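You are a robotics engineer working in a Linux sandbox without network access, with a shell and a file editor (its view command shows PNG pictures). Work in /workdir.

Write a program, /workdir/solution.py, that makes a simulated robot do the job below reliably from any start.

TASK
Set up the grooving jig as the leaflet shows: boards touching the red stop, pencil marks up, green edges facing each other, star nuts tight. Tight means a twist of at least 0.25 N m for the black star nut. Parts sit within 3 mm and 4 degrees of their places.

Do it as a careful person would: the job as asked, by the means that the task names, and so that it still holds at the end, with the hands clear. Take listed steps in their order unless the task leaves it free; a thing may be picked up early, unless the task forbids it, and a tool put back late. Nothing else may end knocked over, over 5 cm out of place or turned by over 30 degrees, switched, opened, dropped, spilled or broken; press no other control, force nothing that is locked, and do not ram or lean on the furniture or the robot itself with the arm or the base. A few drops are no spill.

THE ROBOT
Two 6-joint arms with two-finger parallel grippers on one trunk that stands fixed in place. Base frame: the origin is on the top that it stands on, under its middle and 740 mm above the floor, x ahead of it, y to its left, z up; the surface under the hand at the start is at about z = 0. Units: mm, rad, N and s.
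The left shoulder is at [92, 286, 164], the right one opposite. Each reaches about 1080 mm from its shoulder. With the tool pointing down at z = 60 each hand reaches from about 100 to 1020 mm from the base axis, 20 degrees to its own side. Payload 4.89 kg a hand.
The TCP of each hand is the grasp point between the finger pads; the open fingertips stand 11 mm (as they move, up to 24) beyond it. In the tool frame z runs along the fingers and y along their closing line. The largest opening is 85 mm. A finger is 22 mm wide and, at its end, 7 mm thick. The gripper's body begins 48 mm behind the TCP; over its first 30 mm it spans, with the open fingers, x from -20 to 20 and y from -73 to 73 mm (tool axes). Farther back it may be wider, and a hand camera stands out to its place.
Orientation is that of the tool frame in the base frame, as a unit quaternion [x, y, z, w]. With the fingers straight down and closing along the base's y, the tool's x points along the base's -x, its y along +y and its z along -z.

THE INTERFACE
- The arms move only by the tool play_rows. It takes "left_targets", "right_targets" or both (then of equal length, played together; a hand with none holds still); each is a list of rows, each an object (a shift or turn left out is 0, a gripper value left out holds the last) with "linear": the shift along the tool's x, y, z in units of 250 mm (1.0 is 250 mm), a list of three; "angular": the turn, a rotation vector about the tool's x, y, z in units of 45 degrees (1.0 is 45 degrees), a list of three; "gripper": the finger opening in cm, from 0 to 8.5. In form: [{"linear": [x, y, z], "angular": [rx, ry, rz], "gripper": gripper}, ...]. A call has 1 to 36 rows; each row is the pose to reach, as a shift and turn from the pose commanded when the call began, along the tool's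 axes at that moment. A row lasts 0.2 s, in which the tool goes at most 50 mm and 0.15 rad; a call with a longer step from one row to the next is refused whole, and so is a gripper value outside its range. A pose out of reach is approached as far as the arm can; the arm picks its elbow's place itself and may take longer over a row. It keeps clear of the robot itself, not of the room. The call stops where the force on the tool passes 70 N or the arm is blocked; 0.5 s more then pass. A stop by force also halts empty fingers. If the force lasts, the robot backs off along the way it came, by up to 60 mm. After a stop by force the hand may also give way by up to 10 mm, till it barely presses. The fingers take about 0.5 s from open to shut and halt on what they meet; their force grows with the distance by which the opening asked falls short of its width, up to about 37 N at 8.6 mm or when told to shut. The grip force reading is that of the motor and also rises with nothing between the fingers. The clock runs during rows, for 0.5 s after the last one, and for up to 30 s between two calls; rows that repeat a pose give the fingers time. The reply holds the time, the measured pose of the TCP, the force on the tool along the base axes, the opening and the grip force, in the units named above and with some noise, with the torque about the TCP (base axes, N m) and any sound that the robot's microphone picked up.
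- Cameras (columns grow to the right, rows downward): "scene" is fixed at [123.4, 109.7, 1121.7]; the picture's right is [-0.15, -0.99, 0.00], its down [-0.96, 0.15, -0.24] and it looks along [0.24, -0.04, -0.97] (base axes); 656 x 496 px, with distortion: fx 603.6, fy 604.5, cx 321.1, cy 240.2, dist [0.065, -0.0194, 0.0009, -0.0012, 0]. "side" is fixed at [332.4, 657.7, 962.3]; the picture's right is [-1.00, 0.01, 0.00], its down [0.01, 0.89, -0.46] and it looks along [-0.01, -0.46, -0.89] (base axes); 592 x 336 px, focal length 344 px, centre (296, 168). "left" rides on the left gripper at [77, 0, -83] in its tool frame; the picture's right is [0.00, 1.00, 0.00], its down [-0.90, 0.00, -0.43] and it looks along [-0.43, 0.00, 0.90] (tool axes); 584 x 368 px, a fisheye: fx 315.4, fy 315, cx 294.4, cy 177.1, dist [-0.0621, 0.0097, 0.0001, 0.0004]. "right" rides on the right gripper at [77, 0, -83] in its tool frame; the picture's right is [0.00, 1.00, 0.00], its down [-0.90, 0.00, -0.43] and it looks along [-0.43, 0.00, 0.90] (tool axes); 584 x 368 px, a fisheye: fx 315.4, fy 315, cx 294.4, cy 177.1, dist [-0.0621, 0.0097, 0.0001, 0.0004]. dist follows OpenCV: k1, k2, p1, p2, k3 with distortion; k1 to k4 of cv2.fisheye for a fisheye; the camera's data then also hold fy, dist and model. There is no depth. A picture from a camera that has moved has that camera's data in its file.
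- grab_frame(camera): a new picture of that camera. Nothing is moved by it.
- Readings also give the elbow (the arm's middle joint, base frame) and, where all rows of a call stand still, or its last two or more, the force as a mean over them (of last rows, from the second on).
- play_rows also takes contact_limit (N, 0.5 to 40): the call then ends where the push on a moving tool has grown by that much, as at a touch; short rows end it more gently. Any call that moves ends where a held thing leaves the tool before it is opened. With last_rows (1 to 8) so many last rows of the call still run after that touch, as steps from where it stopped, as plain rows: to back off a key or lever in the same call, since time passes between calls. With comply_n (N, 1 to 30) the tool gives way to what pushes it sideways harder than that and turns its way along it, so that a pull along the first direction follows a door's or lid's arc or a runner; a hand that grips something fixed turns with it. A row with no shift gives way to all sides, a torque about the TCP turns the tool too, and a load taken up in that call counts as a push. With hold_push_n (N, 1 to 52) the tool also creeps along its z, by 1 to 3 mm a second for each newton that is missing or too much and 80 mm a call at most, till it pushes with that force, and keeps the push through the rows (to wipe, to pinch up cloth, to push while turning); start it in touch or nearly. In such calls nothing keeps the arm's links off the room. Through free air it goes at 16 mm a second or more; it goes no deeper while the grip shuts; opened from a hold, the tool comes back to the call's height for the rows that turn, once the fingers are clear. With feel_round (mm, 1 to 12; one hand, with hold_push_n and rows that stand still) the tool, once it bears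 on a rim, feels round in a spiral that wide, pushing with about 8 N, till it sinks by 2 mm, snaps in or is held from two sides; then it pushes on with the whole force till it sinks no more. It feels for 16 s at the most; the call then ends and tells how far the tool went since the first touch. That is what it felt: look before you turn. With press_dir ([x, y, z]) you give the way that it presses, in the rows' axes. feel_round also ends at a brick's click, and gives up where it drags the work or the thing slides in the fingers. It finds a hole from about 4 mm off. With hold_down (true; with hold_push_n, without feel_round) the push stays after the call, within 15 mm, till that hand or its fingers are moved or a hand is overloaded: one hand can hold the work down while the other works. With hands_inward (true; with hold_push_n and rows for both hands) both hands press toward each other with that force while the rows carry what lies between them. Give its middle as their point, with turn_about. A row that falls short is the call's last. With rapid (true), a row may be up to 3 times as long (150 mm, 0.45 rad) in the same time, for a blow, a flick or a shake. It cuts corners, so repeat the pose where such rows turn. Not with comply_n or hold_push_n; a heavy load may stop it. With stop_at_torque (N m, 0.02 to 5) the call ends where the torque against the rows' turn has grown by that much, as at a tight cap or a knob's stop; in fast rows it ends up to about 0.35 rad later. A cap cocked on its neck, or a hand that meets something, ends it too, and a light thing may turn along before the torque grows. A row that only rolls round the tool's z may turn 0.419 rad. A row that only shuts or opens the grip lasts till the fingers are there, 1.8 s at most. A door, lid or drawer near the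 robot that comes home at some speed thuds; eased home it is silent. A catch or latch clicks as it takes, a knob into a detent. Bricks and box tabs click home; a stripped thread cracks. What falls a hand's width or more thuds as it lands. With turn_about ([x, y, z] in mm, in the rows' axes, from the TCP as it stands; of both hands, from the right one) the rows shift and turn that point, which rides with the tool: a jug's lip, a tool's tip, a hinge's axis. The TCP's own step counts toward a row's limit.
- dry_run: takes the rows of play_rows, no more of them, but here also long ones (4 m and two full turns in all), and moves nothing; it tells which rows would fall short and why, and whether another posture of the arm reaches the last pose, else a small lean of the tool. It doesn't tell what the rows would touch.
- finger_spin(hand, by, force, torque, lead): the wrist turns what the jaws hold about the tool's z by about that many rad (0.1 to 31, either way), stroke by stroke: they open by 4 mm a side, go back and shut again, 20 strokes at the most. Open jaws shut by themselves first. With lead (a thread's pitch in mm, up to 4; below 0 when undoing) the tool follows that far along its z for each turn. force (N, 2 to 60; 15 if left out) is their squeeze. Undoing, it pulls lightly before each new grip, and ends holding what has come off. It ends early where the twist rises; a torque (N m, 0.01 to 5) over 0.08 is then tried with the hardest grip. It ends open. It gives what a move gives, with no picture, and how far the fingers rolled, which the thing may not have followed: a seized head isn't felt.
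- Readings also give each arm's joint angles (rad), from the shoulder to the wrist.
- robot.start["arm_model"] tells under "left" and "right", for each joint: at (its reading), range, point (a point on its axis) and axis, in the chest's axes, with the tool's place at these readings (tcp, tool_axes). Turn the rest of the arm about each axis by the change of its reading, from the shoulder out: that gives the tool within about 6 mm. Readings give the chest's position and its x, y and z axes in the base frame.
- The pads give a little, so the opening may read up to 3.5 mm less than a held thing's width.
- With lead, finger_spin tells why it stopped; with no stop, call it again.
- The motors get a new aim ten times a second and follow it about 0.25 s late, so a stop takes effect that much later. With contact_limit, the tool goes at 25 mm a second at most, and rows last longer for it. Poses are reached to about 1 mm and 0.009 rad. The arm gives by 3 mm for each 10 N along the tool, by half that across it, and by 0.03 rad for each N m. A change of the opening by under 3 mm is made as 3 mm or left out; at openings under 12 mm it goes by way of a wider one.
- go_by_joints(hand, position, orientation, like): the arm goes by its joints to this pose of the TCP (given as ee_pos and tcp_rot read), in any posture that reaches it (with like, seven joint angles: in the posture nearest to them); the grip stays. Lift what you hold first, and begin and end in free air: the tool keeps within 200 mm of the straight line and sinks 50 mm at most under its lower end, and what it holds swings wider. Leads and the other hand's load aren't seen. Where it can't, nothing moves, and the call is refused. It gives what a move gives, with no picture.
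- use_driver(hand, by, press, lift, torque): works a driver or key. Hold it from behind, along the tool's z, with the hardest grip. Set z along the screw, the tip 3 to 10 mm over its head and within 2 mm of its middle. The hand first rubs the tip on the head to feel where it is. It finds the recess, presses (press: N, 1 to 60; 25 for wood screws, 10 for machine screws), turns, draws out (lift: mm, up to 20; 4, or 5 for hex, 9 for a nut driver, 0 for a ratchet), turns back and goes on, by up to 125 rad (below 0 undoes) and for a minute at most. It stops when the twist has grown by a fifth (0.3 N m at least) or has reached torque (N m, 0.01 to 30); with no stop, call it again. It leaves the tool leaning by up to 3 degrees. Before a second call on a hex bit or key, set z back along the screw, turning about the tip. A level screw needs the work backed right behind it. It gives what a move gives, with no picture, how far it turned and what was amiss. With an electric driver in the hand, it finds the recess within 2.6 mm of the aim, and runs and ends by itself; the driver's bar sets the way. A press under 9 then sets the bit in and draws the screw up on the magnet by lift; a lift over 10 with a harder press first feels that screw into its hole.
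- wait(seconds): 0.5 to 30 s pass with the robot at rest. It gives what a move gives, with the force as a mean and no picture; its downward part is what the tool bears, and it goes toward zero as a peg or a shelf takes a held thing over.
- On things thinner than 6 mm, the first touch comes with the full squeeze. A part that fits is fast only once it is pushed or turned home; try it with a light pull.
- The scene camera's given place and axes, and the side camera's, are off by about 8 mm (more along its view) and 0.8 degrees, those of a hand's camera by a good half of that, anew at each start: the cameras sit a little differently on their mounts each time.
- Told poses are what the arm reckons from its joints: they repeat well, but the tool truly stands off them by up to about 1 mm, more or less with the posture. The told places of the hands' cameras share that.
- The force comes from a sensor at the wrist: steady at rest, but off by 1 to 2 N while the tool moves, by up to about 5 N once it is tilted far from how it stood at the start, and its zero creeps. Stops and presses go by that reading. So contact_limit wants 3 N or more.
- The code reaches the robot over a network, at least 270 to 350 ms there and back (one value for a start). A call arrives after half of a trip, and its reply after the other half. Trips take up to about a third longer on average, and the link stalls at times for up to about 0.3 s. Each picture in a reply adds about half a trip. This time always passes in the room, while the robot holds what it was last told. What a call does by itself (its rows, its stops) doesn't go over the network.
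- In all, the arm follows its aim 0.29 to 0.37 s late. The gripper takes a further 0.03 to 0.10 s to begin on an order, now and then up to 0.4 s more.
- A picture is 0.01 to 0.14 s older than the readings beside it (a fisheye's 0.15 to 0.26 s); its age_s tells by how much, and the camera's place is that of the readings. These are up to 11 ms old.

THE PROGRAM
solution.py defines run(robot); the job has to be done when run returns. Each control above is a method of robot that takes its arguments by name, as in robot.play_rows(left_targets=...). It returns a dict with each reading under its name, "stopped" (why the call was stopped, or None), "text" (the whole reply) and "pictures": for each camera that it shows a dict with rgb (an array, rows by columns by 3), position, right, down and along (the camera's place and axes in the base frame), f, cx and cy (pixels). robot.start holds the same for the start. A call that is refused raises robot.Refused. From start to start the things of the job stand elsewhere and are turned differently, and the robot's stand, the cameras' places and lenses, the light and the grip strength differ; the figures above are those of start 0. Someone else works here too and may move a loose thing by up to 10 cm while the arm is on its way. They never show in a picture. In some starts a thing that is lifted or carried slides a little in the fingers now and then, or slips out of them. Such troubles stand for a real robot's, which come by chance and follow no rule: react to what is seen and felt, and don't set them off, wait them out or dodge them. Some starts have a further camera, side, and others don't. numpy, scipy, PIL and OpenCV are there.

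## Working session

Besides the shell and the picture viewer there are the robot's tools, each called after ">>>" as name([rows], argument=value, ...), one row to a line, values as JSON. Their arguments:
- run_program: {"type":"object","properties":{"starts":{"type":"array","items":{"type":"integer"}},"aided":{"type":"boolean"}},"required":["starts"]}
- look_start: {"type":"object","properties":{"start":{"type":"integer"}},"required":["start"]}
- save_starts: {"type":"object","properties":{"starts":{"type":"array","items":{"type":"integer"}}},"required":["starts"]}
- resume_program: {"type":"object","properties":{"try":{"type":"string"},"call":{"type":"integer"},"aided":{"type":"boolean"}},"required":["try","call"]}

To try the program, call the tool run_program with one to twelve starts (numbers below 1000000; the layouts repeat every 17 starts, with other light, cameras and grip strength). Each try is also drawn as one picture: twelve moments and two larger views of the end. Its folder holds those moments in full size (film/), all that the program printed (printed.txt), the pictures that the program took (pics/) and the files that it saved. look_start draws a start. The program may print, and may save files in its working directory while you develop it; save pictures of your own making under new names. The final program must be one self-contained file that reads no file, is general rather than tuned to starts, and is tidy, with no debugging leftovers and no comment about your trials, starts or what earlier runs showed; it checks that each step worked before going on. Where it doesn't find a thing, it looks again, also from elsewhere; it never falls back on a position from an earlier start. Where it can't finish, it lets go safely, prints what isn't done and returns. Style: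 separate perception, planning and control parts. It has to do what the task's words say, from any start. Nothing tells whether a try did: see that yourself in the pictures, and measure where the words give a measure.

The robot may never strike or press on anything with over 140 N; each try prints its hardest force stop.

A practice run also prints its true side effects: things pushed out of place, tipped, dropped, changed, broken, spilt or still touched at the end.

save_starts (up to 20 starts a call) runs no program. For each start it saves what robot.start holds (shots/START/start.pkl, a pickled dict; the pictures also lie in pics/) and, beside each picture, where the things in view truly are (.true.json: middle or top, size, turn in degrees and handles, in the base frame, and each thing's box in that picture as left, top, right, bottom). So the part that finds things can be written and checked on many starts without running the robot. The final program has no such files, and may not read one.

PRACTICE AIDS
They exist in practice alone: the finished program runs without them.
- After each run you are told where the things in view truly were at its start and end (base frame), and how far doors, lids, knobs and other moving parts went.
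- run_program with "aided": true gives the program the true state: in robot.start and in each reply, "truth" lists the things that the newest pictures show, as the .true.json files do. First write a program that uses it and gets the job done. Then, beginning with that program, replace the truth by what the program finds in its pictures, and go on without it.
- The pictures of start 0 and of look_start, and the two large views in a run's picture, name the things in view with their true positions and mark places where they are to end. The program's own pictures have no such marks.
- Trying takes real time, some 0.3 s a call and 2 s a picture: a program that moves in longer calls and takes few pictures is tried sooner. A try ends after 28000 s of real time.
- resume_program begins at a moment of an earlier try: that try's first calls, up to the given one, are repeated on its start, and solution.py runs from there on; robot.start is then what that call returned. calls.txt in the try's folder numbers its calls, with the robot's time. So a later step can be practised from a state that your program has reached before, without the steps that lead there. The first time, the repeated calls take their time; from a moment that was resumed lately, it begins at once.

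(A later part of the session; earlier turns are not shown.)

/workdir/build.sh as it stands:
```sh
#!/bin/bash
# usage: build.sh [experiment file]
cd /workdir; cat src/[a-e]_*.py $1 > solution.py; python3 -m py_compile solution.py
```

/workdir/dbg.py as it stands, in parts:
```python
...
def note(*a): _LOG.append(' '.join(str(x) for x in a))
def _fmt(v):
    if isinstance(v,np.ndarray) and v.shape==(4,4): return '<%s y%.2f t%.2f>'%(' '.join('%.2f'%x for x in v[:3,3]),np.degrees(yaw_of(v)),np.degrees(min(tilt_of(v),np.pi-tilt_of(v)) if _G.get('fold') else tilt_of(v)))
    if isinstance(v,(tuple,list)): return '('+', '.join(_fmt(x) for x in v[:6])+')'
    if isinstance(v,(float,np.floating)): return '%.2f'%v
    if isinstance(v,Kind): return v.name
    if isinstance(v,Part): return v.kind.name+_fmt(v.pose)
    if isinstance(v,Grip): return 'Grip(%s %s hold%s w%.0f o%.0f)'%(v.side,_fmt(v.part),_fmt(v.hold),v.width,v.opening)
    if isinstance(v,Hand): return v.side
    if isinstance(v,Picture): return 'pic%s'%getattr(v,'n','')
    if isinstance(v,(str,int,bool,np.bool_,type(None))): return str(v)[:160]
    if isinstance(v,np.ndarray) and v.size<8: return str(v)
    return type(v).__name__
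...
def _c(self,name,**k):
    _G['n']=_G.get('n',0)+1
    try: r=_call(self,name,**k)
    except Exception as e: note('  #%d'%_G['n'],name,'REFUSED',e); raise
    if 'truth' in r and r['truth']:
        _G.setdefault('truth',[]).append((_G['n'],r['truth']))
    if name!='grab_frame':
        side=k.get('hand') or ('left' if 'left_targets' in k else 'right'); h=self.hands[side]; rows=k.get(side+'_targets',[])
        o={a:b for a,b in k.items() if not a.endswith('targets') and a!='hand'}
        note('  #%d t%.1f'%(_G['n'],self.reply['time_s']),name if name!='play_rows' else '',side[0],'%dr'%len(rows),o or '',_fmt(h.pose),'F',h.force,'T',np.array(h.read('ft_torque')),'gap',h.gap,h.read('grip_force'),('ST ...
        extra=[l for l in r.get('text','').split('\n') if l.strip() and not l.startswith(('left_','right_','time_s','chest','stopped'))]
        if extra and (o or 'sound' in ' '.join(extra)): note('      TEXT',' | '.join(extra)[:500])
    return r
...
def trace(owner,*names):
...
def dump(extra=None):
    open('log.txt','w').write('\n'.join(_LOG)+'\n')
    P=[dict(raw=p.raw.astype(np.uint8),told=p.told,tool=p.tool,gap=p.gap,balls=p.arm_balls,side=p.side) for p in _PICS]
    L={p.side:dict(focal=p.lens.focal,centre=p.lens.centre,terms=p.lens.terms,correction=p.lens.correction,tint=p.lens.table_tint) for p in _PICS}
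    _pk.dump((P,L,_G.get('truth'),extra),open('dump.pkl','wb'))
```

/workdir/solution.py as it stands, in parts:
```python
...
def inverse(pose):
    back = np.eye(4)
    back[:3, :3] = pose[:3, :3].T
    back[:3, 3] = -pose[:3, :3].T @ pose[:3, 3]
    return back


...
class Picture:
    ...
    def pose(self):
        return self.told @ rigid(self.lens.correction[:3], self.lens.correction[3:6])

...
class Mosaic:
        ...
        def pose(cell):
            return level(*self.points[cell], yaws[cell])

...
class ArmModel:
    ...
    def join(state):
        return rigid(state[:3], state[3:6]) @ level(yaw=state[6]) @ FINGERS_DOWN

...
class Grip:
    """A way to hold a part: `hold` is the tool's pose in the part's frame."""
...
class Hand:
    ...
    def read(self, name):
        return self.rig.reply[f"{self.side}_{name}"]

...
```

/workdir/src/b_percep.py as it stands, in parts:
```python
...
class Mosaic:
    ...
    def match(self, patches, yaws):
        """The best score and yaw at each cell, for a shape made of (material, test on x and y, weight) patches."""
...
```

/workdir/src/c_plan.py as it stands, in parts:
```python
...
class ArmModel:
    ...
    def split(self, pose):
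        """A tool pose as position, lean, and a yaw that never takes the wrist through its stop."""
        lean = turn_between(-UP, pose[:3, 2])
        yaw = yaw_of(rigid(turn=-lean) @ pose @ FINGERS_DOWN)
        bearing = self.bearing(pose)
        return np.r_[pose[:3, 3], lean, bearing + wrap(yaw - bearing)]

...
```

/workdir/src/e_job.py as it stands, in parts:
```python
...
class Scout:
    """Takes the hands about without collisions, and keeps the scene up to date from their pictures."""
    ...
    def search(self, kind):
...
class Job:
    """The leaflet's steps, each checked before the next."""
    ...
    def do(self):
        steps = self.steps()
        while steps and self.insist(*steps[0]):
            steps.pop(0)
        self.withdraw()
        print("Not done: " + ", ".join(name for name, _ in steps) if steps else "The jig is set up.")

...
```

View /workdir/v/a.png

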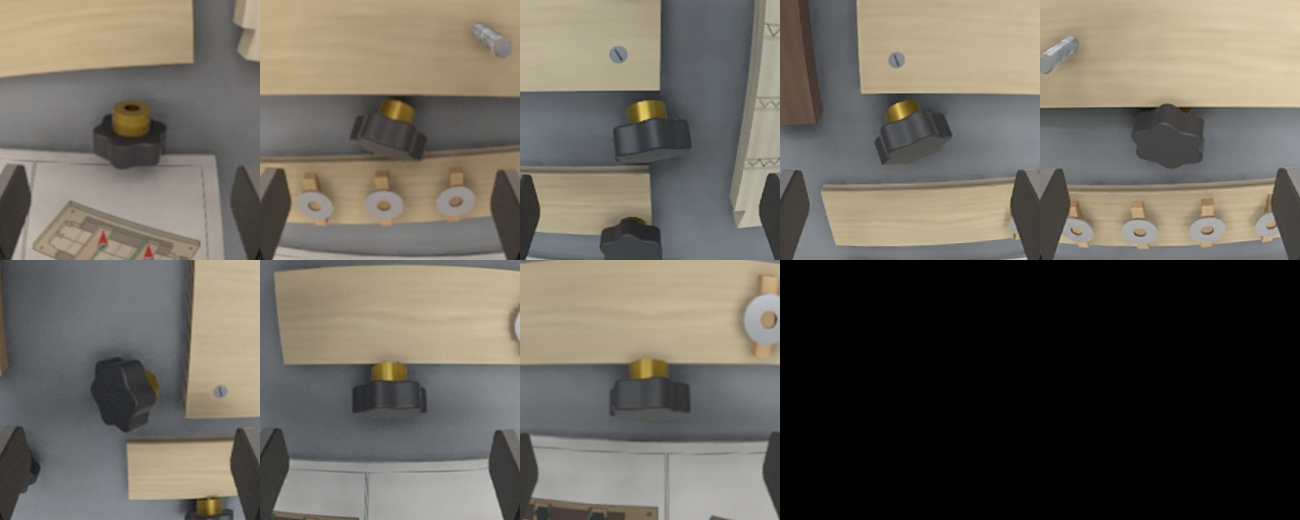

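```bash
cd /workdir
cat > expf.py <<'E'
trace(globals(),'find_jig','find_leaflet','calibrate','find_flat','find_round','fit_held_flat','fit_lying','refit_round','measure_lying','measure_again','measure_placed')
_fj=fit_jig
def fit_jig(p,g,parts):
    r=_fj(p,g,parts); note('  = fit_jig',_fmt(inverse(g)@r)); return r
trace(Worker,'take','line_up','set_down','push','press','clear_hands','release','slip_over_studs','lay')
trace(Scout,'search','take_stock','examine')
trace(Planner,'regrip')
trace(Job,'see_to','see_on_stud','square_boards','unscrew','fingers_round','insist')
_ins=Scout.inspect
def _i(self):
    r=_ins(self); note('INSPECT',' '.join(p.kind.name[-5:]+_fmt(inverse(self.scene.jig)@p.pose) for p in self.scene.placed if not p.kind.discs),'unseen',len(r)); return r
Scout.inspect=_i
_ts=Scout.take_stock
def _t(self,p):
    _ts(self,p); note('STOCK',' '.join(_fmt(p) for p in self.scene.parts if not p.placed))
Scout.take_stock=_t
_pr=print
def print(*a): note('PRINT',*a); _pr('#%d'%_G.get('n',0),str(a[0])[:110])
def run(robot):
    job=Job(robot)
    try: job.do()
    except Exception: note(_tb.format_exc()); _pr(_tb.format_exc()[-500:])
    finally: dump(dict(jig=job.scene.jig,leaflet=job.scene.leaflet))
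E
python3 - <<'E'
s=open('/workdir/dbg.py').read()
s=s.replace("    if isinstance(v,(tuple,list)): return","    if isinstance(v,Slot): return 'slot:'+v.kind.name+str(v.pose[:2,3].round())\n    if isinstance(v,(tuple,list)): return").replace("for x in v[:6])","for x in v[:10])")
s=s.replace("return 'Grip(%s %s hold%s w%.0f o%.0f)'%(v.side,_fmt(v.part),_fmt(v.hold),v.width,v.opening)","return 'Grip(%s %s hold%s o%.0f)'%(v.side,_fmt(v.part),_fmt(v.hold),v.opening)")
s=s.replace("if extra and (o or 'sound' in ' '.join(extra)): note(","extra=[l for l in extra if 'joints allow' not in l]\n        if extra: note(")
open('/workdir/dbg.py','w').write(s)
E
./build.sh "dbg.py expf.py"; python3 -m pyflakes solution.py 2>/dev/null | head
```

```text
(no output)
```

>>> run_program(starts=[68,69,75,76,77,83,5,11], aided=true)

```text
start 68: the program ran to its end; ended at 2 s after 1 calls; force stops 0; side effects: none; picture: runs/009_start68/film.png
truly, at the start (base frame, mm): penciled maple board middle [348.0, 324.0, 8.0], turned 0.0 degrees; walnut fence strip middle [348.0, 533.0, 8.0], turned -5.0 degrees; green-edged guide rail middle [292.0, -215.0, 6.0], turned 85.0 degrees; penciled maple board middle [363.0, 416.0, 8.0], turned -2.0 degrees; walnut fence strip middle [297.0, -145.0, 8.0], turned 2.0 degrees; green-edged guide rail middle [268.0, -301.0, 6.0], turned -84.0 degrees; wide washer middle [495.0, 146.0, 18.0], turned -90.0 degrees; wide washer middle [495.0, 102.0, 18.0], turned -90.0 degrees; wide washer middle [495.0, 58.0, 18.0], turned -90.0 degrees; wide washer middle [495.0, 14.0, 18.0], turned -90.0 degrees; black star nut middle [495.0, 258.0, 22.0], turned -90.0 degrees; black star nut middle [544.0, 157.0, 13.0], turned -175.0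 degrees; black star nut middle [226.0, -359.0, 13.0], turned 172.0 degrees; black star nut middle [462.0, -241.0, 13.0], turned 145.0 degrees; grooving jig leaflet middle [679.0, 80.0, 133.0], turned -90.0 degrees; hardware board middle [495.0, 80.0, 9.0], turned -90.0 degrees
truly, at the end (base frame, mm): penciled maple board middle [348.0, 324.0, 8.0], turned 0.0 degrees; walnut fence strip middle [348.0, 533.0, 8.0], turned -5.0 degrees; green-edged guide rail middle [292.0, -215.0, 6.0], turned 85.0 degrees; penciled maple board middle [363.0, 416.0, 8.0], turned -2.0 degrees; walnut fence strip middle [297.0, -145.0, 8.0], turned 2.0 degrees; green-edged guide rail middle [268.0, -301.0, 6.0], turned -84.0 degrees; wide washer middle [495.0, 146.0, 18.0], turned -90.0 degrees; wide washer middle [495.0, 102.0, 18.0], turned -90.0 degrees; wide washer middle [495.0, 58.0, 18.0], turned -90.0 degrees; wide washer middle [495.0, 14.0, 18.0], turned -90.0 degrees; black star nut middle [495.0, 258.0, 22.0], turned -90.0 degrees; black star nut middle [544.0, 157.0, 13.0], turned -175.0 degrees; black star nut middle [226.0, -359.0, 13.0], turned 172.0 degrees; black star nut middle [462.0, -241.0, 13.0], turned 145.0 degrees; grooving jig leaflet middle [679.0, 80.0, 133.0], turned -90.0 degrees; hardware board middle [495.0, 80.0, 9.0], turned -90.0 degrees
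olution.py", line 2153, in _c
    note('  #%d t%.1f'%(_G['n'],self.reply['time_s']),name if name!='play_rows' else '',side[0],'%dr'%len(rows),o or '',_fmt(h.pose),'F',h.force,'T',np.array(h.read('ft_torque')),'gap',h.gap,h.read('grip_force'),('STOP '+r['stopped'][:150]) if r.get('stopped') else '')
                                                                                                                                         ^^^^^^^
AttributeError: 'Hand' object has no attribute 'force'

start 69: the program ran to its end; ended at 2 s after 1 calls; force stops 0; side effects: none; picture: runs/009_start69/film.png
truly, at the start (base frame, mm): penciled maple board middle [358.0, 136.0, 8.0], turned -5.0 degrees; walnut fence strip middle [269.0, 339.0, 8.0], turned -3.0 degrees; green-edged guide rail middle [391.0, -412.0, 6.0], turned -85.0 degrees; penciled maple board middle [371.0, 223.0, 8.0], turned 0.0 degrees; walnut fence strip middle [284.0, -341.0, 8.0], turned 0.0 degrees; green-edged guide rail middle [186.0, -538.0, 6.0], turned 101.0 degrees; wide washer middle [504.0, -59.0, 18.0], turned -86.0 degrees; wide washer middle [507.0, -103.0, 18.0], turned -86.0 degrees; wide washer middle [510.0, -147.0, 18.0], turned -86.0 degrees; wide washer middle [513.0, -191.0, 18.0], turned -86.0 degrees; black star nut middle [554.0, 44.0, 19.0], turned 87.0 degrees; black star nut middle [456.0, -99.0, 15.0], turned 34.0 degrees; black star nut middle [525.0, -406.0, 13.0], turned -177.0 degrees; black star nut middle [239.0, -408.0, 13.0], turned 90.0 degrees; grooving jig leaflet middle [672.0, -117.0, 133.0], turned -91.0 degrees; hardware board middle [508.0, -125.0, 9.0], turned -86.0 degrees
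truly, at the end (base frame, mm): penciled maple board middle [358.0, 136.0, 8.0], turned -5.0 degrees; walnut fence strip middle [269.0, 339.0, 8.0], turned -3.0 degrees; green-edged guide rail middle [391.0, -412.0, 6.0], turned -85.0 degrees; penciled maple board middle [371.0, 223.0, 8.0], turned 0.0 degrees; walnut fence strip middle [284.0, -341.0, 8.0], turned 0.0 degrees; green-edged guide rail middle [186.0, -538.0, 6.0], turned 101.0 degrees; wide washer middle [504.0, -59.0, 18.0], turned -86.0 degrees; wide washer middle [507.0, -103.0, 18.0], turned -86.0 degrees; wide washer middle [510.0, -147.0, 18.0], turned -86.0 degrees; wide washer middle [513.0, -191.0, 18.0], turned -86.0 degrees; black star nut middle [554.0, 44.0, 19.0], turned 87.0 degrees; black star nut middle [456.0, -99.0, 15.0], turned 34.0 degrees; black star nut middle [525.0, -406.0, 13.0], turned -177.0 degrees; black star nut middle [239.0, -408.0, 13.0], turned 90.0 degrees; grooving jig leaflet middle [672.0, -117.0, 133.0], turned -91.0 degrees; hardware board middle [508.0, -125.0, 9.0], turned -86.0 degrees
olution.py", line 2153, in _c
    note('  #%d t%.1f'%(_G['n'],self.reply['time_s']),name if name!='play_rows' else '',side[0],'%dr'%len(rows),o or '',_fmt(h.pose),'F',h.force,'T',np.array(h.read('ft_torque')),'gap',h.gap,h.read('grip_force'),('STOP '+r['stopped'][:150]) if r.get('stopped') else '')
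                                                                                                                                         ^^^^^^^
AttributeError: 'Hand' object has no attribute 'force'

start 75: the program ran to its end; ended at 2 s after 1 calls; force stops 0; side effects: none; picture: runs/009_start75/film.png
truly, at the start (base frame, mm): penciled maple board middle [370.0, 143.0, 8.0], turned 0.0 degrees; walnut fence strip middle [316.0, 362.0, 8.0], turned 158.0 degrees; green-edged guide rail middle [328.0, -415.0, 6.0], turned 86.0 degrees; penciled maple board middle [373.0, 222.0, 8.0], turned 1.0 degrees; walnut fence strip middle [333.0, -350.0, 8.0], turned 3.0 degrees; green-edged guide rail middle [452.0, -551.0, 6.0], turned 67.0 degrees; wide washer middle [520.0, -67.0, 18.0], turned -88.0 degrees; wide washer middle [522.0, -111.0, 18.0], turned -88.0 degrees; wide washer middle [524.0, -155.0, 18.0], turned -88.0 degrees; wide washer middle [525.0, -199.0, 18.0], turned -88.0 degrees; black star nut middle [532.0, 55.0, 22.0], turned -55.0 degrees; black star nut middle [457.0, 65.0, 15.0], turned -68.0 degrees; black star nut middle [457.0, -276.0, 15.0], turned 58.0 degrees; black star nut middle [450.0, -135.0, 15.0], turned -175.0 degrees; grooving jig leaflet middle [679.0, -120.0, 133.0], turned -90.0 degrees; hardware board middle [523.0, -133.0, 9.0], turned -88.0 degrees
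truly, at the end (base frame, mm): penciled maple board middle [370.0, 143.0, 8.0], turned 0.0 degrees; walnut fence strip middle [316.0, 362.0, 8.0], turned 158.0 degrees; green-edged guide rail middle [328.0, -415.0, 6.0], turned 86.0 degrees; penciled maple board middle [373.0, 222.0, 8.0], turned 1.0 degrees; walnut fence strip middle [333.0, -350.0, 8.0], turned 3.0 degrees; green-edged guide rail middle [452.0, -551.0, 6.0], turned 67.0 degrees; wide washer middle [520.0, -67.0, 18.0], turned -88.0 degrees; wide washer middle [522.0, -111.0, 18.0], turned -88.0 degrees; wide washer middle [524.0, -155.0, 18.0], turned -88.0 degrees; wide washer middle [525.0, -199.0, 18.0], turned -88.0 degrees; black star nut middle [532.0, 55.0, 22.0], turned -55.0 degrees; black star nut middle [457.0, 65.0, 15.0], turned -68.0 degrees; black star nut middle [457.0, -276.0, 15.0], turned 58.0 degrees; black star nut middle [450.0, -135.0, 15.0], turned -175.0 degrees; grooving jig leaflet middle [679.0, -120.0, 133.0], turned -90.0 degrees; hardware board middle [523.0, -133.0, 9.0], turned -88.0 degrees
olution.py", line 2153, in _c
    note('  #%d t%.1f'%(_G['n'],self.reply['time_s']),name if name!='play_rows' else '',side[0],'%dr'%len(rows),o or '',_fmt(h.pose),'F',h.force,'T',np.array(h.read('ft_torque')),'gap',h.gap,h.read('grip_force'),('STOP '+r['stopped'][:150]) if r.get('stopped') else '')
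                                                                                                                                         ^^^^^^^
AttributeError: 'Hand' object has no attribute 'force'

start 76: the program ran to its end; ended at 2 s after 1 calls; force stops 0; side effects: none; picture: runs/009_start76/film.png
truly, at the start (base frame, mm): penciled maple board middle [272.0, 179.0, 8.0], turned 4.0 degrees; walnut fence strip middle [374.0, 404.0, 8.0], turned -26.0 degrees; green-edged guide rail middle [266.0, -370.0, 6.0], turned 88.0 degrees; penciled maple board middle [311.0, 261.0, 8.0], turned 1.0 degrees; walnut fence strip middle [134.0, -286.0, 8.0], turned 170.0 degrees; green-edged guide rail middle [281.0, -439.0, 6.0], turned 85.0 degrees; wide washer middle [434.0, -17.0, 18.0], turned -90.0 degrees; wide washer middle [434.0, -61.0, 18.0], turned -90.0 degrees; wide washer middle [435.0, -105.0, 18.0], turned -90.0 degrees; wide washer middle [435.0, -149.0, 18.0], turned -90.0 degrees; black star nut middle [404.0, 94.0, 21.0], turned 30.0 degrees; black star nut middle [369.0, -280.0, 15.0], turned -15.0 degrees; black star nut middle [474.0, -223.0, 15.0], turned 126.0 degrees; black star nut middle [427.0, -361.0, 13.0], turned -41.0 degrees; grooving jig leaflet middle [627.0, -136.0, 133.0], turned -89.0 degrees; hardware board middle [434.0, -83.0, 9.0], turned -90.0 degrees
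truly, at the end (base frame, mm): penciled maple board middle [272.0, 179.0, 8.0], turned 4.0 degrees; walnut fence strip middle [374.0, 404.0, 8.0], turned -26.0 degrees; green-edged guide rail middle [266.0, -370.0, 6.0], turned 88.0 degrees; penciled maple board middle [311.0, 261.0, 8.0], turned 1.0 degrees; walnut fence strip middle [134.0, -286.0, 8.0], turned 170.0 degrees; green-edged guide rail middle [281.0, -439.0, 6.0], turned 85.0 degrees; wide washer middle [434.0, -17.0, 18.0], turned -90.0 degrees; wide washer middle [434.0, -61.0, 18.0], turned -90.0 degrees; wide washer middle [435.0, -105.0, 18.0], turned -90.0 degrees; wide washer middle [435.0, -149.0, 18.0], turned -90.0 degrees; black star nut middle [404.0, 94.0, 21.0], turned 30.0 degrees; black star nut middle [369.0, -280.0, 15.0], turned -15.0 degrees; black star nut middle [474.0, -223.0, 15.0], turned 126.0 degrees; black star nut middle [427.0, -361.0, 13.0], turned -41.0 degrees; grooving jig leaflet middle [627.0, -136.0, 133.0], turned -89.0 degrees; hardware board middle [434.0, -83.0, 9.0], turned -90.0 degrees
olution.py", line 2153, in _c
    note('  #%d t%.1f'%(_G['n'],self.reply['time_s']),name if name!='play_rows' else '',side[0],'%dr'%len(rows),o or '',_fmt(h.pose),'F',h.force,'T',np.array(h.read('ft_torque')),'gap',h.gap,h.read('grip_force'),('STOP '+r['stopped'][:150]) if r.get('stopped') else '')
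                                                                                                                                         ^^^^^^^
AttributeError: 'Hand' object has no attribute 'force'

start 77: the program ran to its end; ended at 2 s after 1 calls; force stops 0; side effects: none; picture: runs/009_start77/film.png
truly, at the start (base frame, mm): penciled maple board middle [260.0, 242.0, 8.0], turned -1.0 degrees; walnut fence strip middle [286.0, 492.0, 8.0], turned 5.0 degrees; green-edged guide rail middle [250.0, -351.0, 6.0], turned 95.0 degrees; penciled maple board middle [309.0, 358.0, 8.0], turned -1.0 degrees; walnut fence strip middle [158.0, -237.0, 8.0], turned -10.0 degrees; green-edged guide rail middle [321.0, -438.0, 6.0], turned 82.0 degrees; wide washer middle [395.0, 46.0, 18.0], turned -90.0 degrees; wide washer middle [395.0, 2.0, 18.0], turned -90.0 degrees; wide washer middle [395.0, -42.0, 18.0], turned -90.0 degrees; wide washer middle [395.0, -86.0, 18.0], turned -90.0 degrees; black star nut middle [358.0, 172.0, 13.0], turned 13.0 degrees; black star nut middle [395.0, 94.0, 22.0], turned -90.0 degrees; black star nut middle [400.0, -308.0, 13.0], turned -10.0 degrees; black star nut middle [432.0, -140.0, 15.0], turned 57.0 degrees; grooving jig leaflet middle [570.0, -33.0, 133.0], turned -92.0 degrees; hardware board middle [395.0, -20.0, 9.0], turned -90.0 degrees
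truly, at the end (base frame, mm): penciled maple board middle [260.0, 242.0, 8.0], turned -1.0 degrees; walnut fence strip middle [286.0, 492.0, 8.0], turned 5.0 degrees; green-edged guide rail middle [250.0, -351.0, 6.0], turned 95.0 degrees; penciled maple board middle [309.0, 358.0, 8.0], turned -1.0 degrees; walnut fence strip middle [158.0, -237.0, 8.0], turned -10.0 degrees; green-edged guide rail middle [321.0, -438.0, 6.0], turned 82.0 degrees; wide washer middle [395.0, 46.0, 18.0], turned -90.0 degrees; wide washer middle [395.0, 2.0, 18.0], turned -90.0 degrees; wide washer middle [395.0, -42.0, 18.0], turned -90.0 degrees; wide washer middle [395.0, -86.0, 18.0], turned -90.0 degrees; black star nut middle [358.0, 172.0, 13.0], turned 13.0 degrees; black star nut middle [395.0, 94.0, 22.0], turned -90.0 degrees; black star nut middle [400.0, -308.0, 13.0], turned -10.0 degrees; black star nut middle [432.0, -140.0, 15.0], turned 57.0 degrees; grooving jig leaflet middle [570.0, -33.0, 133.0], turned -92.0 degrees; hardware board middle [395.0, -20.0, 9.0], turned -90.0 degrees
olution.py", line 2153, in _c
    note('  #%d t%.1f'%(_G['n'],self.reply['time_s']),name if name!='play_rows' else '',side[0],'%dr'%len(rows),o or '',_fmt(h.pose),'F',h.force,'T',np.array(h.read('ft_torque')),'gap',h.gap,h.read('grip_force'),('STOP '+r['stopped'][:150]) if r.get('stopped') else '')
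                                                                                                                                         ^^^^^^^
AttributeError: 'Hand' object has no attribute 'force'

start 83: the program ran to its end; ended at 2 s after 1 calls; force stops 0; side effects: none; picture: runs/009_start83/film.png
truly, at the start (base frame, mm): penciled maple board middle [316.0, 192.0, 8.0], turned -3.0 degrees; walnut fence strip middle [259.0, 428.0, 8.0], turned -69.0 degrees; green-edged guide rail middle [243.0, -396.0, 6.0], turned 80.0 degrees; penciled maple board middle [325.0, 269.0, 8.0], turned 0.0 degrees; walnut fence strip middle [167.0, -305.0, 8.0], turned -6.0 degrees; green-edged guide rail middle [220.0, -498.0, 6.0], turned 75.0 degrees; wide washer middle [445.0, -4.0, 18.0], turned -90.0 degrees; wide washer middle [445.0, -48.0, 18.0], turned -90.0 degrees; wide washer middle [445.0, -92.0, 18.0], turned -90.0 degrees; wide washer middle [445.0, -136.0, 18.0], turned -90.0 degrees; black star nut middle [402.0, 113.0, 15.0], turned -84.0 degrees; black star nut middle [493.0, 102.0, 13.0], turned -3.0 degrees; black star nut middle [358.0, -305.0, 13.0], turned -128.0 degrees; black star nut middle [463.0, -313.0, 13.0], turned -118.0 degrees; grooving jig leaflet middle [629.0, -70.0, 133.0], turned -90.0 degrees; hardware board middle [445.0, -70.0, 9.0], turned -90.0 degrees
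truly, at the end (base frame, mm): penciled maple board middle [316.0, 192.0, 8.0], turned -3.0 degrees; walnut fence strip middle [259.0, 428.0, 8.0], turned -69.0 degrees; green-edged guide rail middle [243.0, -396.0, 6.0], turned 80.0 degrees; penciled maple board middle [325.0, 269.0, 8.0], turned 0.0 degrees; walnut fence strip middle [167.0, -305.0, 8.0], turned -6.0 degrees; green-edged guide rail middle [220.0, -498.0, 6.0], turned 75.0 degrees; wide washer middle [445.0, -4.0, 18.0], turned -90.0 degrees; wide washer middle [445.0, -48.0, 18.0], turned -90.0 degrees; wide washer middle [445.0, -92.0, 18.0], turned -90.0 degrees; wide washer middle [445.0, -136.0, 18.0], turned -90.0 degrees; black star nut middle [402.0, 113.0, 15.0], turned -84.0 degrees; black star nut middle [493.0, 102.0, 13.0], turned -3.0 degrees; black star nut middle [358.0, -305.0, 13.0], turned -128.0 degrees; black star nut middle [463.0, -313.0, 13.0], turned -118.0 degrees; grooving jig leaflet middle [629.0, -70.0, 133.0], turned -90.0 degrees; hardware board middle [445.0, -70.0, 9.0], turned -90.0 degrees
olution.py", line 2153, in _c
    note('  #%d t%.1f'%(_G['n'],self.reply['time_s']),name if name!='play_rows' else '',side[0],'%dr'%len(rows),o or '',_fmt(h.pose),'F',h.force,'T',np.array(h.read('ft_torque')),'gap',h.gap,h.read('grip_force'),('STOP '+r['stopped'][:150]) if r.get('stopped') else '')
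                                                                                                                                         ^^^^^^^
AttributeError: 'Hand' object has no attribute 'force'

start 5: the program ran to its end; ended at 2 s after 1 calls; force stops 0; side effects: none; picture: runs/009_start5/film.png
truly, at the start (base frame, mm): penciled maple board middle [280.0, 132.0, 8.0], turned -5.0 degrees; walnut fence strip middle [416.0, 362.0, 8.0], turned 0.0 degrees; green-edged guide rail middle [351.0, -429.0, 6.0], turned 92.0 degrees; penciled maple board middle [400.0, 216.0, 8.0], turned 0.0 degrees; walnut fence strip middle [335.0, -356.0, 8.0], turned 1.0 degrees; green-edged guide rail middle [340.0, -493.0, 6.0], turned 90.0 degrees; wide washer middle [495.0, -54.0, 18.0], turned -90.0 degrees; wide washer middle [495.0, -98.0, 18.0], turned -90.0 degrees; wide washer middle [495.0, -142.0, 18.0], turned -90.0 degrees; wide washer middle [495.0, -186.0, 18.0], turned -90.0 degrees; black star nut middle [510.0, 58.0, 22.0], turned 1.0 degrees; black star nut middle [542.0, -105.0, 13.0], turned 171.0 degrees; black star nut middle [519.0, -421.0, 13.0], turned 63.0 degrees; black star nut middle [202.0, -440.0, 13.0], turned 89.0 degrees; grooving jig leaflet middle [679.0, -120.0, 133.0], turned -90.0 degrees; hardware board middle [495.0, -120.0, 9.0], turned -90.0 degrees
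truly, at the end (base frame, mm): penciled maple board middle [280.0, 132.0, 8.0], turned -5.0 degrees; walnut fence strip middle [416.0, 362.0, 8.0], turned 0.0 degrees; green-edged guide rail middle [351.0, -429.0, 6.0], turned 92.0 degrees; penciled maple board middle [400.0, 216.0, 8.0], turned 0.0 degrees; walnut fence strip middle [335.0, -356.0, 8.0], turned 1.0 degrees; green-edged guide rail middle [340.0, -493.0, 6.0], turned 90.0 degrees; wide washer middle [495.0, -54.0, 18.0], turned -90.0 degrees; wide washer middle [495.0, -98.0, 18.0], turned -90.0 degrees; wide washer middle [495.0, -142.0, 18.0], turned -90.0 degrees; wide washer middle [495.0, -186.0, 18.0], turned -90.0 degrees; black star nut middle [510.0, 58.0, 22.0], turned 1.0 degrees; black star nut middle [542.0, -105.0, 13.0], turned 171.0 degrees; black star nut middle [519.0, -421.0, 13.0], turned 63.0 degrees; black star nut middle [202.0, -440.0, 13.0], turned 89.0 degrees; grooving jig leaflet middle [679.0, -120.0, 133.0], turned -90.0 degrees; hardware board middle [495.0, -120.0, 9.0], turned -90.0 degrees
olution.py", line 2153, in _c
    note('  #%d t%.1f'%(_G['n'],self.reply['time_s']),name if name!='play_rows' else '',side[0],'%dr'%len(rows),o or '',_fmt(h.pose),'F',h.force,'T',np.array(h.read('ft_torque')),'gap',h.gap,h.read('grip_force'),('STOP '+r['stopped'][:150]) if r.get('stopped') else '')
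                                                                                                                                         ^^^^^^^
AttributeError: 'Hand' object has no attribute 'force'

start 11: the program ran to its end; ended at 2 s after 1 calls; force stops 0; side effects: none; picture: runs/009_start11/film.png
truly, at the start (base frame, mm): penciled maple board middle [406.0, 347.0, 8.0], turned 0.0 degrees; walnut fence strip middle [198.0, 596.0, 8.0], turned -4.0 degrees; green-edged guide rail middle [353.0, -226.0, 6.0], turned 84.0 degrees; penciled maple board middle [314.0, 433.0, 8.0], turned 6.0 degrees; walnut fence strip middle [296.0, -150.0, 8.0], turned 2.0 degrees; green-edged guide rail middle [313.0, -337.0, 6.0], turned -89.0 degrees; wide washer middle [508.0, 156.0, 18.0], turned -92.0 degrees; wide washer middle [507.0, 112.0, 18.0], turned -92.0 degrees; wide washer middle [505.0, 68.0, 18.0], turned -92.0 degrees; wide washer middle [503.0, 24.0, 18.0], turned -92.0 degrees; black star nut middle [513.0, 268.0, 22.0], turned -92.0 degrees; black star nut middle [510.0, 204.0, 22.0], turned -92.0 degrees; black star nut middle [501.0, -23.0, 22.0], turned -92.0 degrees; black star nut middle [508.0, -167.0, 13.0], turned -10.0 degrees; grooving jig leaflet middle [663.0, -54.0, 133.0], turned -91.0 degrees; hardware board middle [506.0, 90.0, 9.0], turned -92.0 degrees
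truly, at the end (base frame, mm): penciled maple board middle [406.0, 347.0, 8.0], turned 0.0 degrees; walnut fence strip middle [198.0, 596.0, 8.0], turned -4.0 degrees; green-edged guide rail middle [353.0, -226.0, 6.0], turned 84.0 degrees; penciled maple board middle [314.0, 433.0, 8.0], turned 6.0 degrees; walnut fence strip middle [296.0, -150.0, 8.0], turned 2.0 degrees; green-edged guide rail middle [313.0, -337.0, 6.0], turned -89.0 degrees; wide washer middle [508.0, 156.0, 18.0], turned -92.0 degrees; wide washer middle [507.0, 112.0, 18.0], turned -92.0 degrees; wide washer middle [505.0, 68.0, 18.0], turned -92.0 degrees; wide washer middle [503.0, 24.0, 18.0], turned -92.0 degrees; black star nut middle [513.0, 268.0, 22.0], turned -92.0 degrees; black star nut middle [510.0, 204.0, 22.0], turned -92.0 degrees; black star nut middle [501.0, -23.0, 22.0], turned -92.0 degrees; black star nut middle [508.0, -167.0, 13.0], turned -10.0 degrees; grooving jig leaflet middle [663.0, -54.0, 133.0], turned -91.0 degrees; hardware board middle [506.0, 90.0, 9.0], turned -92.0 degrees
olution.py", line 2153, in _c
    note('  #%d t%.1f'%(_G['n'],self.reply['time_s']),name if name!='play_rows' else '',side[0],'%dr'%len(rows),o or '',_fmt(h.pose),'F',h.force,'T',np.array(h.read('ft_torque')),'gap',h.gap,h.read('grip_force'),('STOP '+r['stopped'][:150]) if r.get('stopped') else '')
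                                                                                                                                         ^^^^^^^
AttributeError: 'Hand' object has no attribute 'force'
```

```bash
cd /workdir && sed -i "s/'F',h.force,/'F',np.array(h.read('force')),/" dbg.py && ./build.sh "dbg.py expf.py"; wc -l src/*; cat > rs.py <<'E'
import sys,glob,re
for d in sorted(glob.glob('/workdir/runs/%s_start*'%sys.argv[1])):
    try: L=open(d+'/log.txt').read().split('\n')
    except Exception: print(d,'no log'); continue
    t=[l for l in L if re.match(r'  #\d+ t',l)]
    print('==',d.split('/')[-1],int(d.split('start')[-1])%17,t[-1].split()[:2] if t else '')
    n=''
    for l in L:
        m=re.match(r'  (#\d+)',l)
        if m: n=m.group(1)
        if l.startswith('PRINT') or 'Traceback' in l or 'REFUSED' in l or 'sound' in l: print('  ',n,l[:170])
E
python3 -c "import pyflakes" ; python3 -m pylint --version 2>&1 | head -1
```

```text
   186 src/a_head.py
   536 src/b_percep.py
   261 src/b_q_round.py
   498 src/c_plan.py
   105 src/d_control.py
   536 src/e_job.py
  2122 total
python3.13: No module named pylintTraceback (most recent call last):
  File "<string>", line 1, in <module>
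    import pyflakes
ModuleNotFoundError: No module named 'pyflakes'
```

>>> run_program(starts=[68,77], aided=true)

```text
start 68: the program ran to its end; ended at 1985 s after 673 calls; force stops 0; side effects: none; picture: runs/010_start68/film.png
truly, at the start (base frame, mm): penciled maple board middle [348.0, 324.0, 8.0], turned 0.0 degrees; walnut fence strip middle [348.0, 533.0, 8.0], turned -5.0 degrees; green-edged guide rail middle [292.0, -215.0, 6.0], turned 85.0 degrees; penciled maple board middle [363.0, 416.0, 8.0], turned -2.0 degrees; walnut fence strip middle [297.0, -145.0, 8.0], turned 2.0 degrees; green-edged guide rail middle [268.0, -301.0, 6.0], turned -84.0 degrees; wide washer middle [495.0, 146.0, 18.0], turned -90.0 degrees; wide washer middle [495.0, 102.0, 18.0], turned -90.0 degrees; wide washer middle [495.0, 58.0, 18.0], turned -90.0 degrees; wide washer middle [495.0, 14.0, 18.0], turned -90.0 degrees; black star nut middle [495.0, 258.0, 22.0], turned -90.0 degrees; black star nut middle [544.0, 157.0, 13.0], turned -175.0 degrees; black star nut middle [226.0, -359.0, 13.0], turned 172.0 degrees; black star nut middle [462.0, -241.0, 13.0], turned 145.0 degrees; grooving jig leaflet middle [679.0, 80.0, 133.0], turned -90.0 degrees; hardware board middle [495.0, 80.0, 9.0], turned -90.0 degrees
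truly, at the end (base frame, mm): penciled maple board middle [303.0, 80.0, 26.0], turned -90.0 degrees; walnut fence strip middle [401.0, 80.0, 26.0], turned -90.0 degrees; green-edged guide rail middle [330.0, 142.0, 40.0], turned 90.0 degrees; penciled maple board middle [356.0, 80.0, 26.0], turned -90.0 degrees; walnut fence strip middle [259.0, 80.0, 26.0], turned 90.0 degrees; green-edged guide rail middle [329.0, 18.0, 40.0], turned -90.0 degrees; wide washer middle [258.0, 142.0, 47.0], turned -88.0 degrees; wide washer middle [401.0, 18.0, 47.0], turned -67.0 degrees; wide washer middle [401.0, 142.0, 47.0], turned -158.0 degrees; wide washer middle [259.0, 18.0, 47.0], turned -64.0 degrees; black star nut middle [259.0, 143.0, 60.0], turned 120.0 degrees; black star nut middle [401.0, 143.0, 60.0], turned 20.0 degrees; black star nut middle [401.0, 17.0, 60.0], turned -64.0 degrees; black star nut middle [259.0, 18.0, 60.0], turned -139.0 degrees; pointed walnut brace middle [283.0, 927.0, 15.0], turned 0.0 degrees; pointed walnut brace middle [387.0, 927.0, 15.0], turned 0.0 degrees
#348 washer 3: the washer is not where it was
#388 washer 4: the washer is not where it was
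#399 washer 4: the washer is not where it was
#417 washer 4: the washer is not where it was
#428 washer 4: the washer is not where it was
#439 washer 4: the washer is not where it was
#611 star nut 4: the fingers did not get hold of the star nut
#613 star nut 4: stopped in row 4 (right hand): the arm was blocked (arm near the robot's body); the commanded pose
#672 A board may be off its place.
#672 A fence strip may be off its place.
#673 The jig is set up.

start 77: the program ran to its end; ended at 1722 s after 552 calls; force stops 0; side effects: none; picture: runs/010_start77/film.png
truly, at the start (base frame, mm): penciled maple board middle [260.0, 242.0, 8.0], turned -1.0 degrees; walnut fence strip middle [286.0, 492.0, 8.0], turned 5.0 degrees; green-edged guide rail middle [250.0, -351.0, 6.0], turned 95.0 degrees; penciled maple board middle [309.0, 358.0, 8.0], turned -1.0 degrees; walnut fence strip middle [158.0, -237.0, 8.0], turned -10.0 degrees; green-edged guide rail middle [321.0, -438.0, 6.0], turned 82.0 degrees; wide washer middle [395.0, 46.0, 18.0], turned -90.0 degrees; wide washer middle [395.0, 2.0, 18.0], turned -90.0 degrees; wide washer middle [395.0, -42.0, 18.0], turned -90.0 degrees; wide washer middle [395.0, -86.0, 18.0], turned -90.0 degrees; black star nut middle [358.0, 172.0, 13.0], turned 13.0 degrees; black star nut middle [395.0, 94.0, 22.0], turned -90.0 degrees; black star nut middle [400.0, -308.0, 13.0], turned -10.0 degrees; black star nut middle [432.0, -140.0, 15.0], turned 57.0 degrees; grooving jig leaflet middle [570.0, -33.0, 133.0], turned -92.0 degrees; hardware board middle [395.0, -20.0, 9.0], turned -90.0 degrees
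truly, at the end (base frame, mm): penciled maple board middle [204.0, -20.0, 26.0], turned -90.0 degrees; walnut fence strip middle [159.0, -20.0, 26.0], turned 90.0 degrees; green-edged guide rail middle [230.0, 43.0, 40.0], turned 90.0 degrees; penciled maple board middle [256.0, -20.0, 26.0], turned -90.0 degrees; walnut fence strip middle [301.0, -20.0, 26.0], turned -90.0 degrees; green-edged guide rail middle [231.0, -83.0, 40.0], turned -90.0 degrees; wide washer middle [301.0, -83.0, 47.0], turned -68.0 degrees; wide washer middle [159.0, -82.0, 47.0], turned 1.0 degrees; black star nut middle [301.0, -82.0, 60.0], turned -153.0 degrees; black star nut middle [159.0, 42.0, 60.0], turned 146.0 degrees; black star nut middle [301.0, 42.0, 60.0], turned 150.0 degrees; black star nut middle [159.0, -83.0, 60.0], turned -133.0 degrees; pointed walnut brace middle [287.0, 827.0, 15.0], turned 0.0 degrees; pointed walnut brace middle [287.0, 860.0, 15.0], turned 0.0 degrees; short lattice bar middle [235.0, 905.0, 15.0], turned 0.0 degrees; lattice parts board middle [235.0, 905.0, 10.0], turned -90.0 degrees
#205 guide rail 1: stopped in row 10 (right hand): the held thing left the tool; the commanded pose is now the meas
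#472 star nut 3: stopped in row 6 (right hand): the held thing left the tool; the commanded pose is now the measure
#551 A fence strip may be off its place.
#551 A fence strip may be off its place.
#552 The jig is set up.
```

```bash
cd /workdir && cat > lg.py <<'E'
import sys,glob,re
L=open(glob.glob('/workdir/runs/%s/log.txt'%sys.argv[1])[0]).read().split('\n'); a,b=int(sys.argv[2]),int(sys.argv[3]); n=0; W=int(sys.argv[4]) if len(sys.argv)>4 else 190
for l in L:
    m=re.match(r'  #(\d+)',l)
    if m: n=int(m.group(1))
    if a<=n<=b:
        l=re.sub(r'(\d\.\d)\d',r'\1',l) if not l.startswith('  =') else re.sub(r'(\d\d\.\d)\d',r'\1',l)
        l=re.sub(r' T \[[^\]]*\]','',l).replace("'contact_limit'",'cl').replace('the force on the tool changed by as much as was asked','contact').replace('stopped in ','')
        if len(sys.argv)>5 and not re.search(sys.argv[5],l): continue
        print(re.sub(' +',' ',l)[:W])
E
python3 lg.py 010_start68 338 400 200 '^  =|PRINT|look|> take' | cut -c1-260
```

```text
 #340 look left pic114 <402.6 141.5 126.2 y-180.0 t179.6>
 #342 look left pic115 <401.1 142.4 127.0 y-90.0 t179.8>
 = refit_round washer, (pic114, pic115), <400.7 141.9 49.9 y90.0 t0.00>, ndarray, (2, 2, 8, 0.10, 0.10, 0.10) -> (<400.7 141.6 48.0 y90.0 t0.80>, 1.10) 0.2s
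 #346 look right pic116 <10.1 -184.5 143.8 y-90.0 t179.6>
 #348 look right pic117 <-32.0 -165.2 144.8 y-134.9 t179.7>
 = measure_lying washer, (pic116, pic117), <10.2 -123.9 35.4 y34.9 t37.3> -> None 0.2s
PRINT washer 3: the washer is not where it was
 #350 look right pic118 <494.4 13.7 99.1 y180.0 t179.7>
 #352 look right pic119 <494.4 13.7 99.2 y-89.8 t179.8>
 = measure_lying washer, (pic118, pic119), <494.1 13.5 19.7 y170.0 t1.79> -> <494.9 13.7 19.9 y-89.5 t0.00> 0.2s
> take Grip(right washer<494.9 13.7 19.9 y-89.5 t0.0> hold<0.0 0.0 19.2 y-120.0 t180.0> o42)
 #354 look right pic120 <494.6 14.3 114.5 y150.4 t179.8>
 = refit_round washer, (pic120), <494.9 13.7 19.9 y-89.5 t0.00>, ndarray, (2, 2, 0.50, 0.01, 0.01, 0.01) -> (<494.6 13.7 20.0 y-89.5 t0.06>, 1.23) 0.1s
 = measure_again washer, pic120, <494.9 13.7 19.9 y-89.5 t0.00> -> <494.6 13.7 20.0 y-89.5 t0.06> 0.1s
 #356 look right pic121 <495.3 13.6 66.7 y150.3 t179.7>
 = refit_round washer, (pic121), <494.6 13.7 20.0 y-89.5 t0.06>, ndarray, (2, 2, 0.50, 0.01, 0.01, 0.01) -> (<494.8 13.9 19.9 y-89.5 t0.10>, 1.14) 0.1s
 = measure_again washer, pic121, <494.6 13.7 20.0 y-89.5 t0.06> -> <494.8 13.9 19.9 y-89.5 t0.10> 0.1s
 #360 look right pic122 <495.0 13.5 113.4 y150.3 t179.7>
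 = refit_round washer, (pic122), <494.5 13.7 94.3 y-89.5 t0.10>, ndarray, (2.50, 0.40, 1.50, 0.15, 0.02, 0.15) -> (<494.7 13.7 94.4 y-89.5 t0.27>, 0.75) 0.1s
 #362 look right pic123 <258.7 16.4 96.8 y179.8 t179.8>
 = refit_round washer, (pic123), <258.3 16.3 77.8 y-60.0 t0.37>, ndarray, (2.50, 0.40, 1.50, 0.15, 0.02, 0.15) -> (<258.4 16.2 77.7 y-60.0 t1.11>, 0.86) 0.1s
 = fit_jig <0.25 -0.19 0.30 y-0.04 t0.02>
 #364 look right pic124 <258.0 16.8 79.6 y179.8 t178.8>
 = refit_round washer, (pic124), <258.0 16.7 60.5 y-60.0 t0.08>, ndarray, (2.50, 0.40, 1.50, 0.15, 0.02, 0.15) -> (<258.2 16.7 60.1 y-60.0 t1.25>, 0.81) 0.1s
 = fit_jig <0.39 0.27 0.25 y-0.10 t0.02>
 #366 look right pic125 <257.5 16.9 79.5 y179.8 t177.4>
 = refit_round washer, (pic125), <258.2 16.8 60.0 y-60.0 t0.12>, ndarray, (2.50, 0.40, 1.50, 0.15, 0.02, 0.15) -> (<258.4 16.8 59.5 y-60.0 t0.92>, 0.82) 0.1s
 = fit_jig <0.19 0.77 0.32 y-0.01 t0.02>
 #368 look right pic126 <256.2 17.0 80.1 y179.8 t178.1>
 = refit_round washer, (pic126), <256.9 16.9 60.1 y-60.0 t0.26>, ndarray, (2.50, 0.40, 1.50, 0.15, 0.02, 0.15) -> (<257.4 16.9 59.9 y-60.0 t0.10>, 0.83) 0.1s
 = fit_jig <0.49 0.49 0.12 y-0.18 t0.01>
 #375 look right pic127 <258.5 16.9 126.8 y179.8 t179.7>
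 #377 look right pic128 <258.5 17.0 126.7 y-89.8 t179.8>
 = refit_round washer, (pic127, pic128), <258.2 16.6 49.9 y90.0 t0.00>, ndarray, (2, 2, 8, 0.10, 0.10, 0.10) -> (<258.9 17.1 48.9 y90.0 t0.52>, 1.10) 0.2s
 #379 look right pic129 <11.1 -184.0 259.7 y-89.9 t179.8>
 #381 look right pic130 <-32.8 -166.0 260.3 y-134.9 t179.7>
 #383 look right pic131 <52.2 -165.5 260.1 y-45.1 t179.5>
 = find_round washer, (pic129, pic130, pic131), 10, 19.0 -> ((<215.8 -351.6 14.2 y-9.36 t25.0>, 0.71), (<264.1 26.3 36.2 y116.3 t1.12>, 0.39), (<20.6 135.2 14.7 y-10.5 t39.9>, 0.89), (<239.2 -350.9 27
 #386 look left pic132 <171.3 291.3 237.7 y124.8 t179.8>
 #388 look left pic133 <171.0 290.6 236.9 y124.8 t179.7>
 = measure_lying washer, (pic132, pic133), <20.6 135.2 14.7 y-10.5 t39.9> -> None 0.2s
PRINT washer 4: the washer is not where it was
 #390 look left pic134 <171.0 290.6 236.9 y124.8 t179.7>
 #392 look left pic135 <20.2 134.7 228.4 y46.0 t179.5>
 #394 look left pic136 <20.5 134.9 230.4 y90.8 t179.7>
 = find_round washer, (pic134, pic135, pic136), 10, 19.0 -> ((<269.5 7.28 33.8 y-46.9 t0.77>, 0.53), (<17.7 -127.7 18.9 y145.3 t41.1>, 0.79), (<-9.43 22.7 28.1 y-32.6 t60.6>, 0.70), (<-211.8 339.2 17.
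 #397 look right pic137 <17.5 -187.7 128.4 y-90.0 t179.8>
 #399 look right pic138 <-24.4 -169.5 128.3 y-134.9 t179.8>
 = measure_lying washer, (pic137, pic138), <17.7 -127.7 18.9 y145.3 t41.1> -> None 0.2s
PRINT washer 4: the washer is not where it was
```

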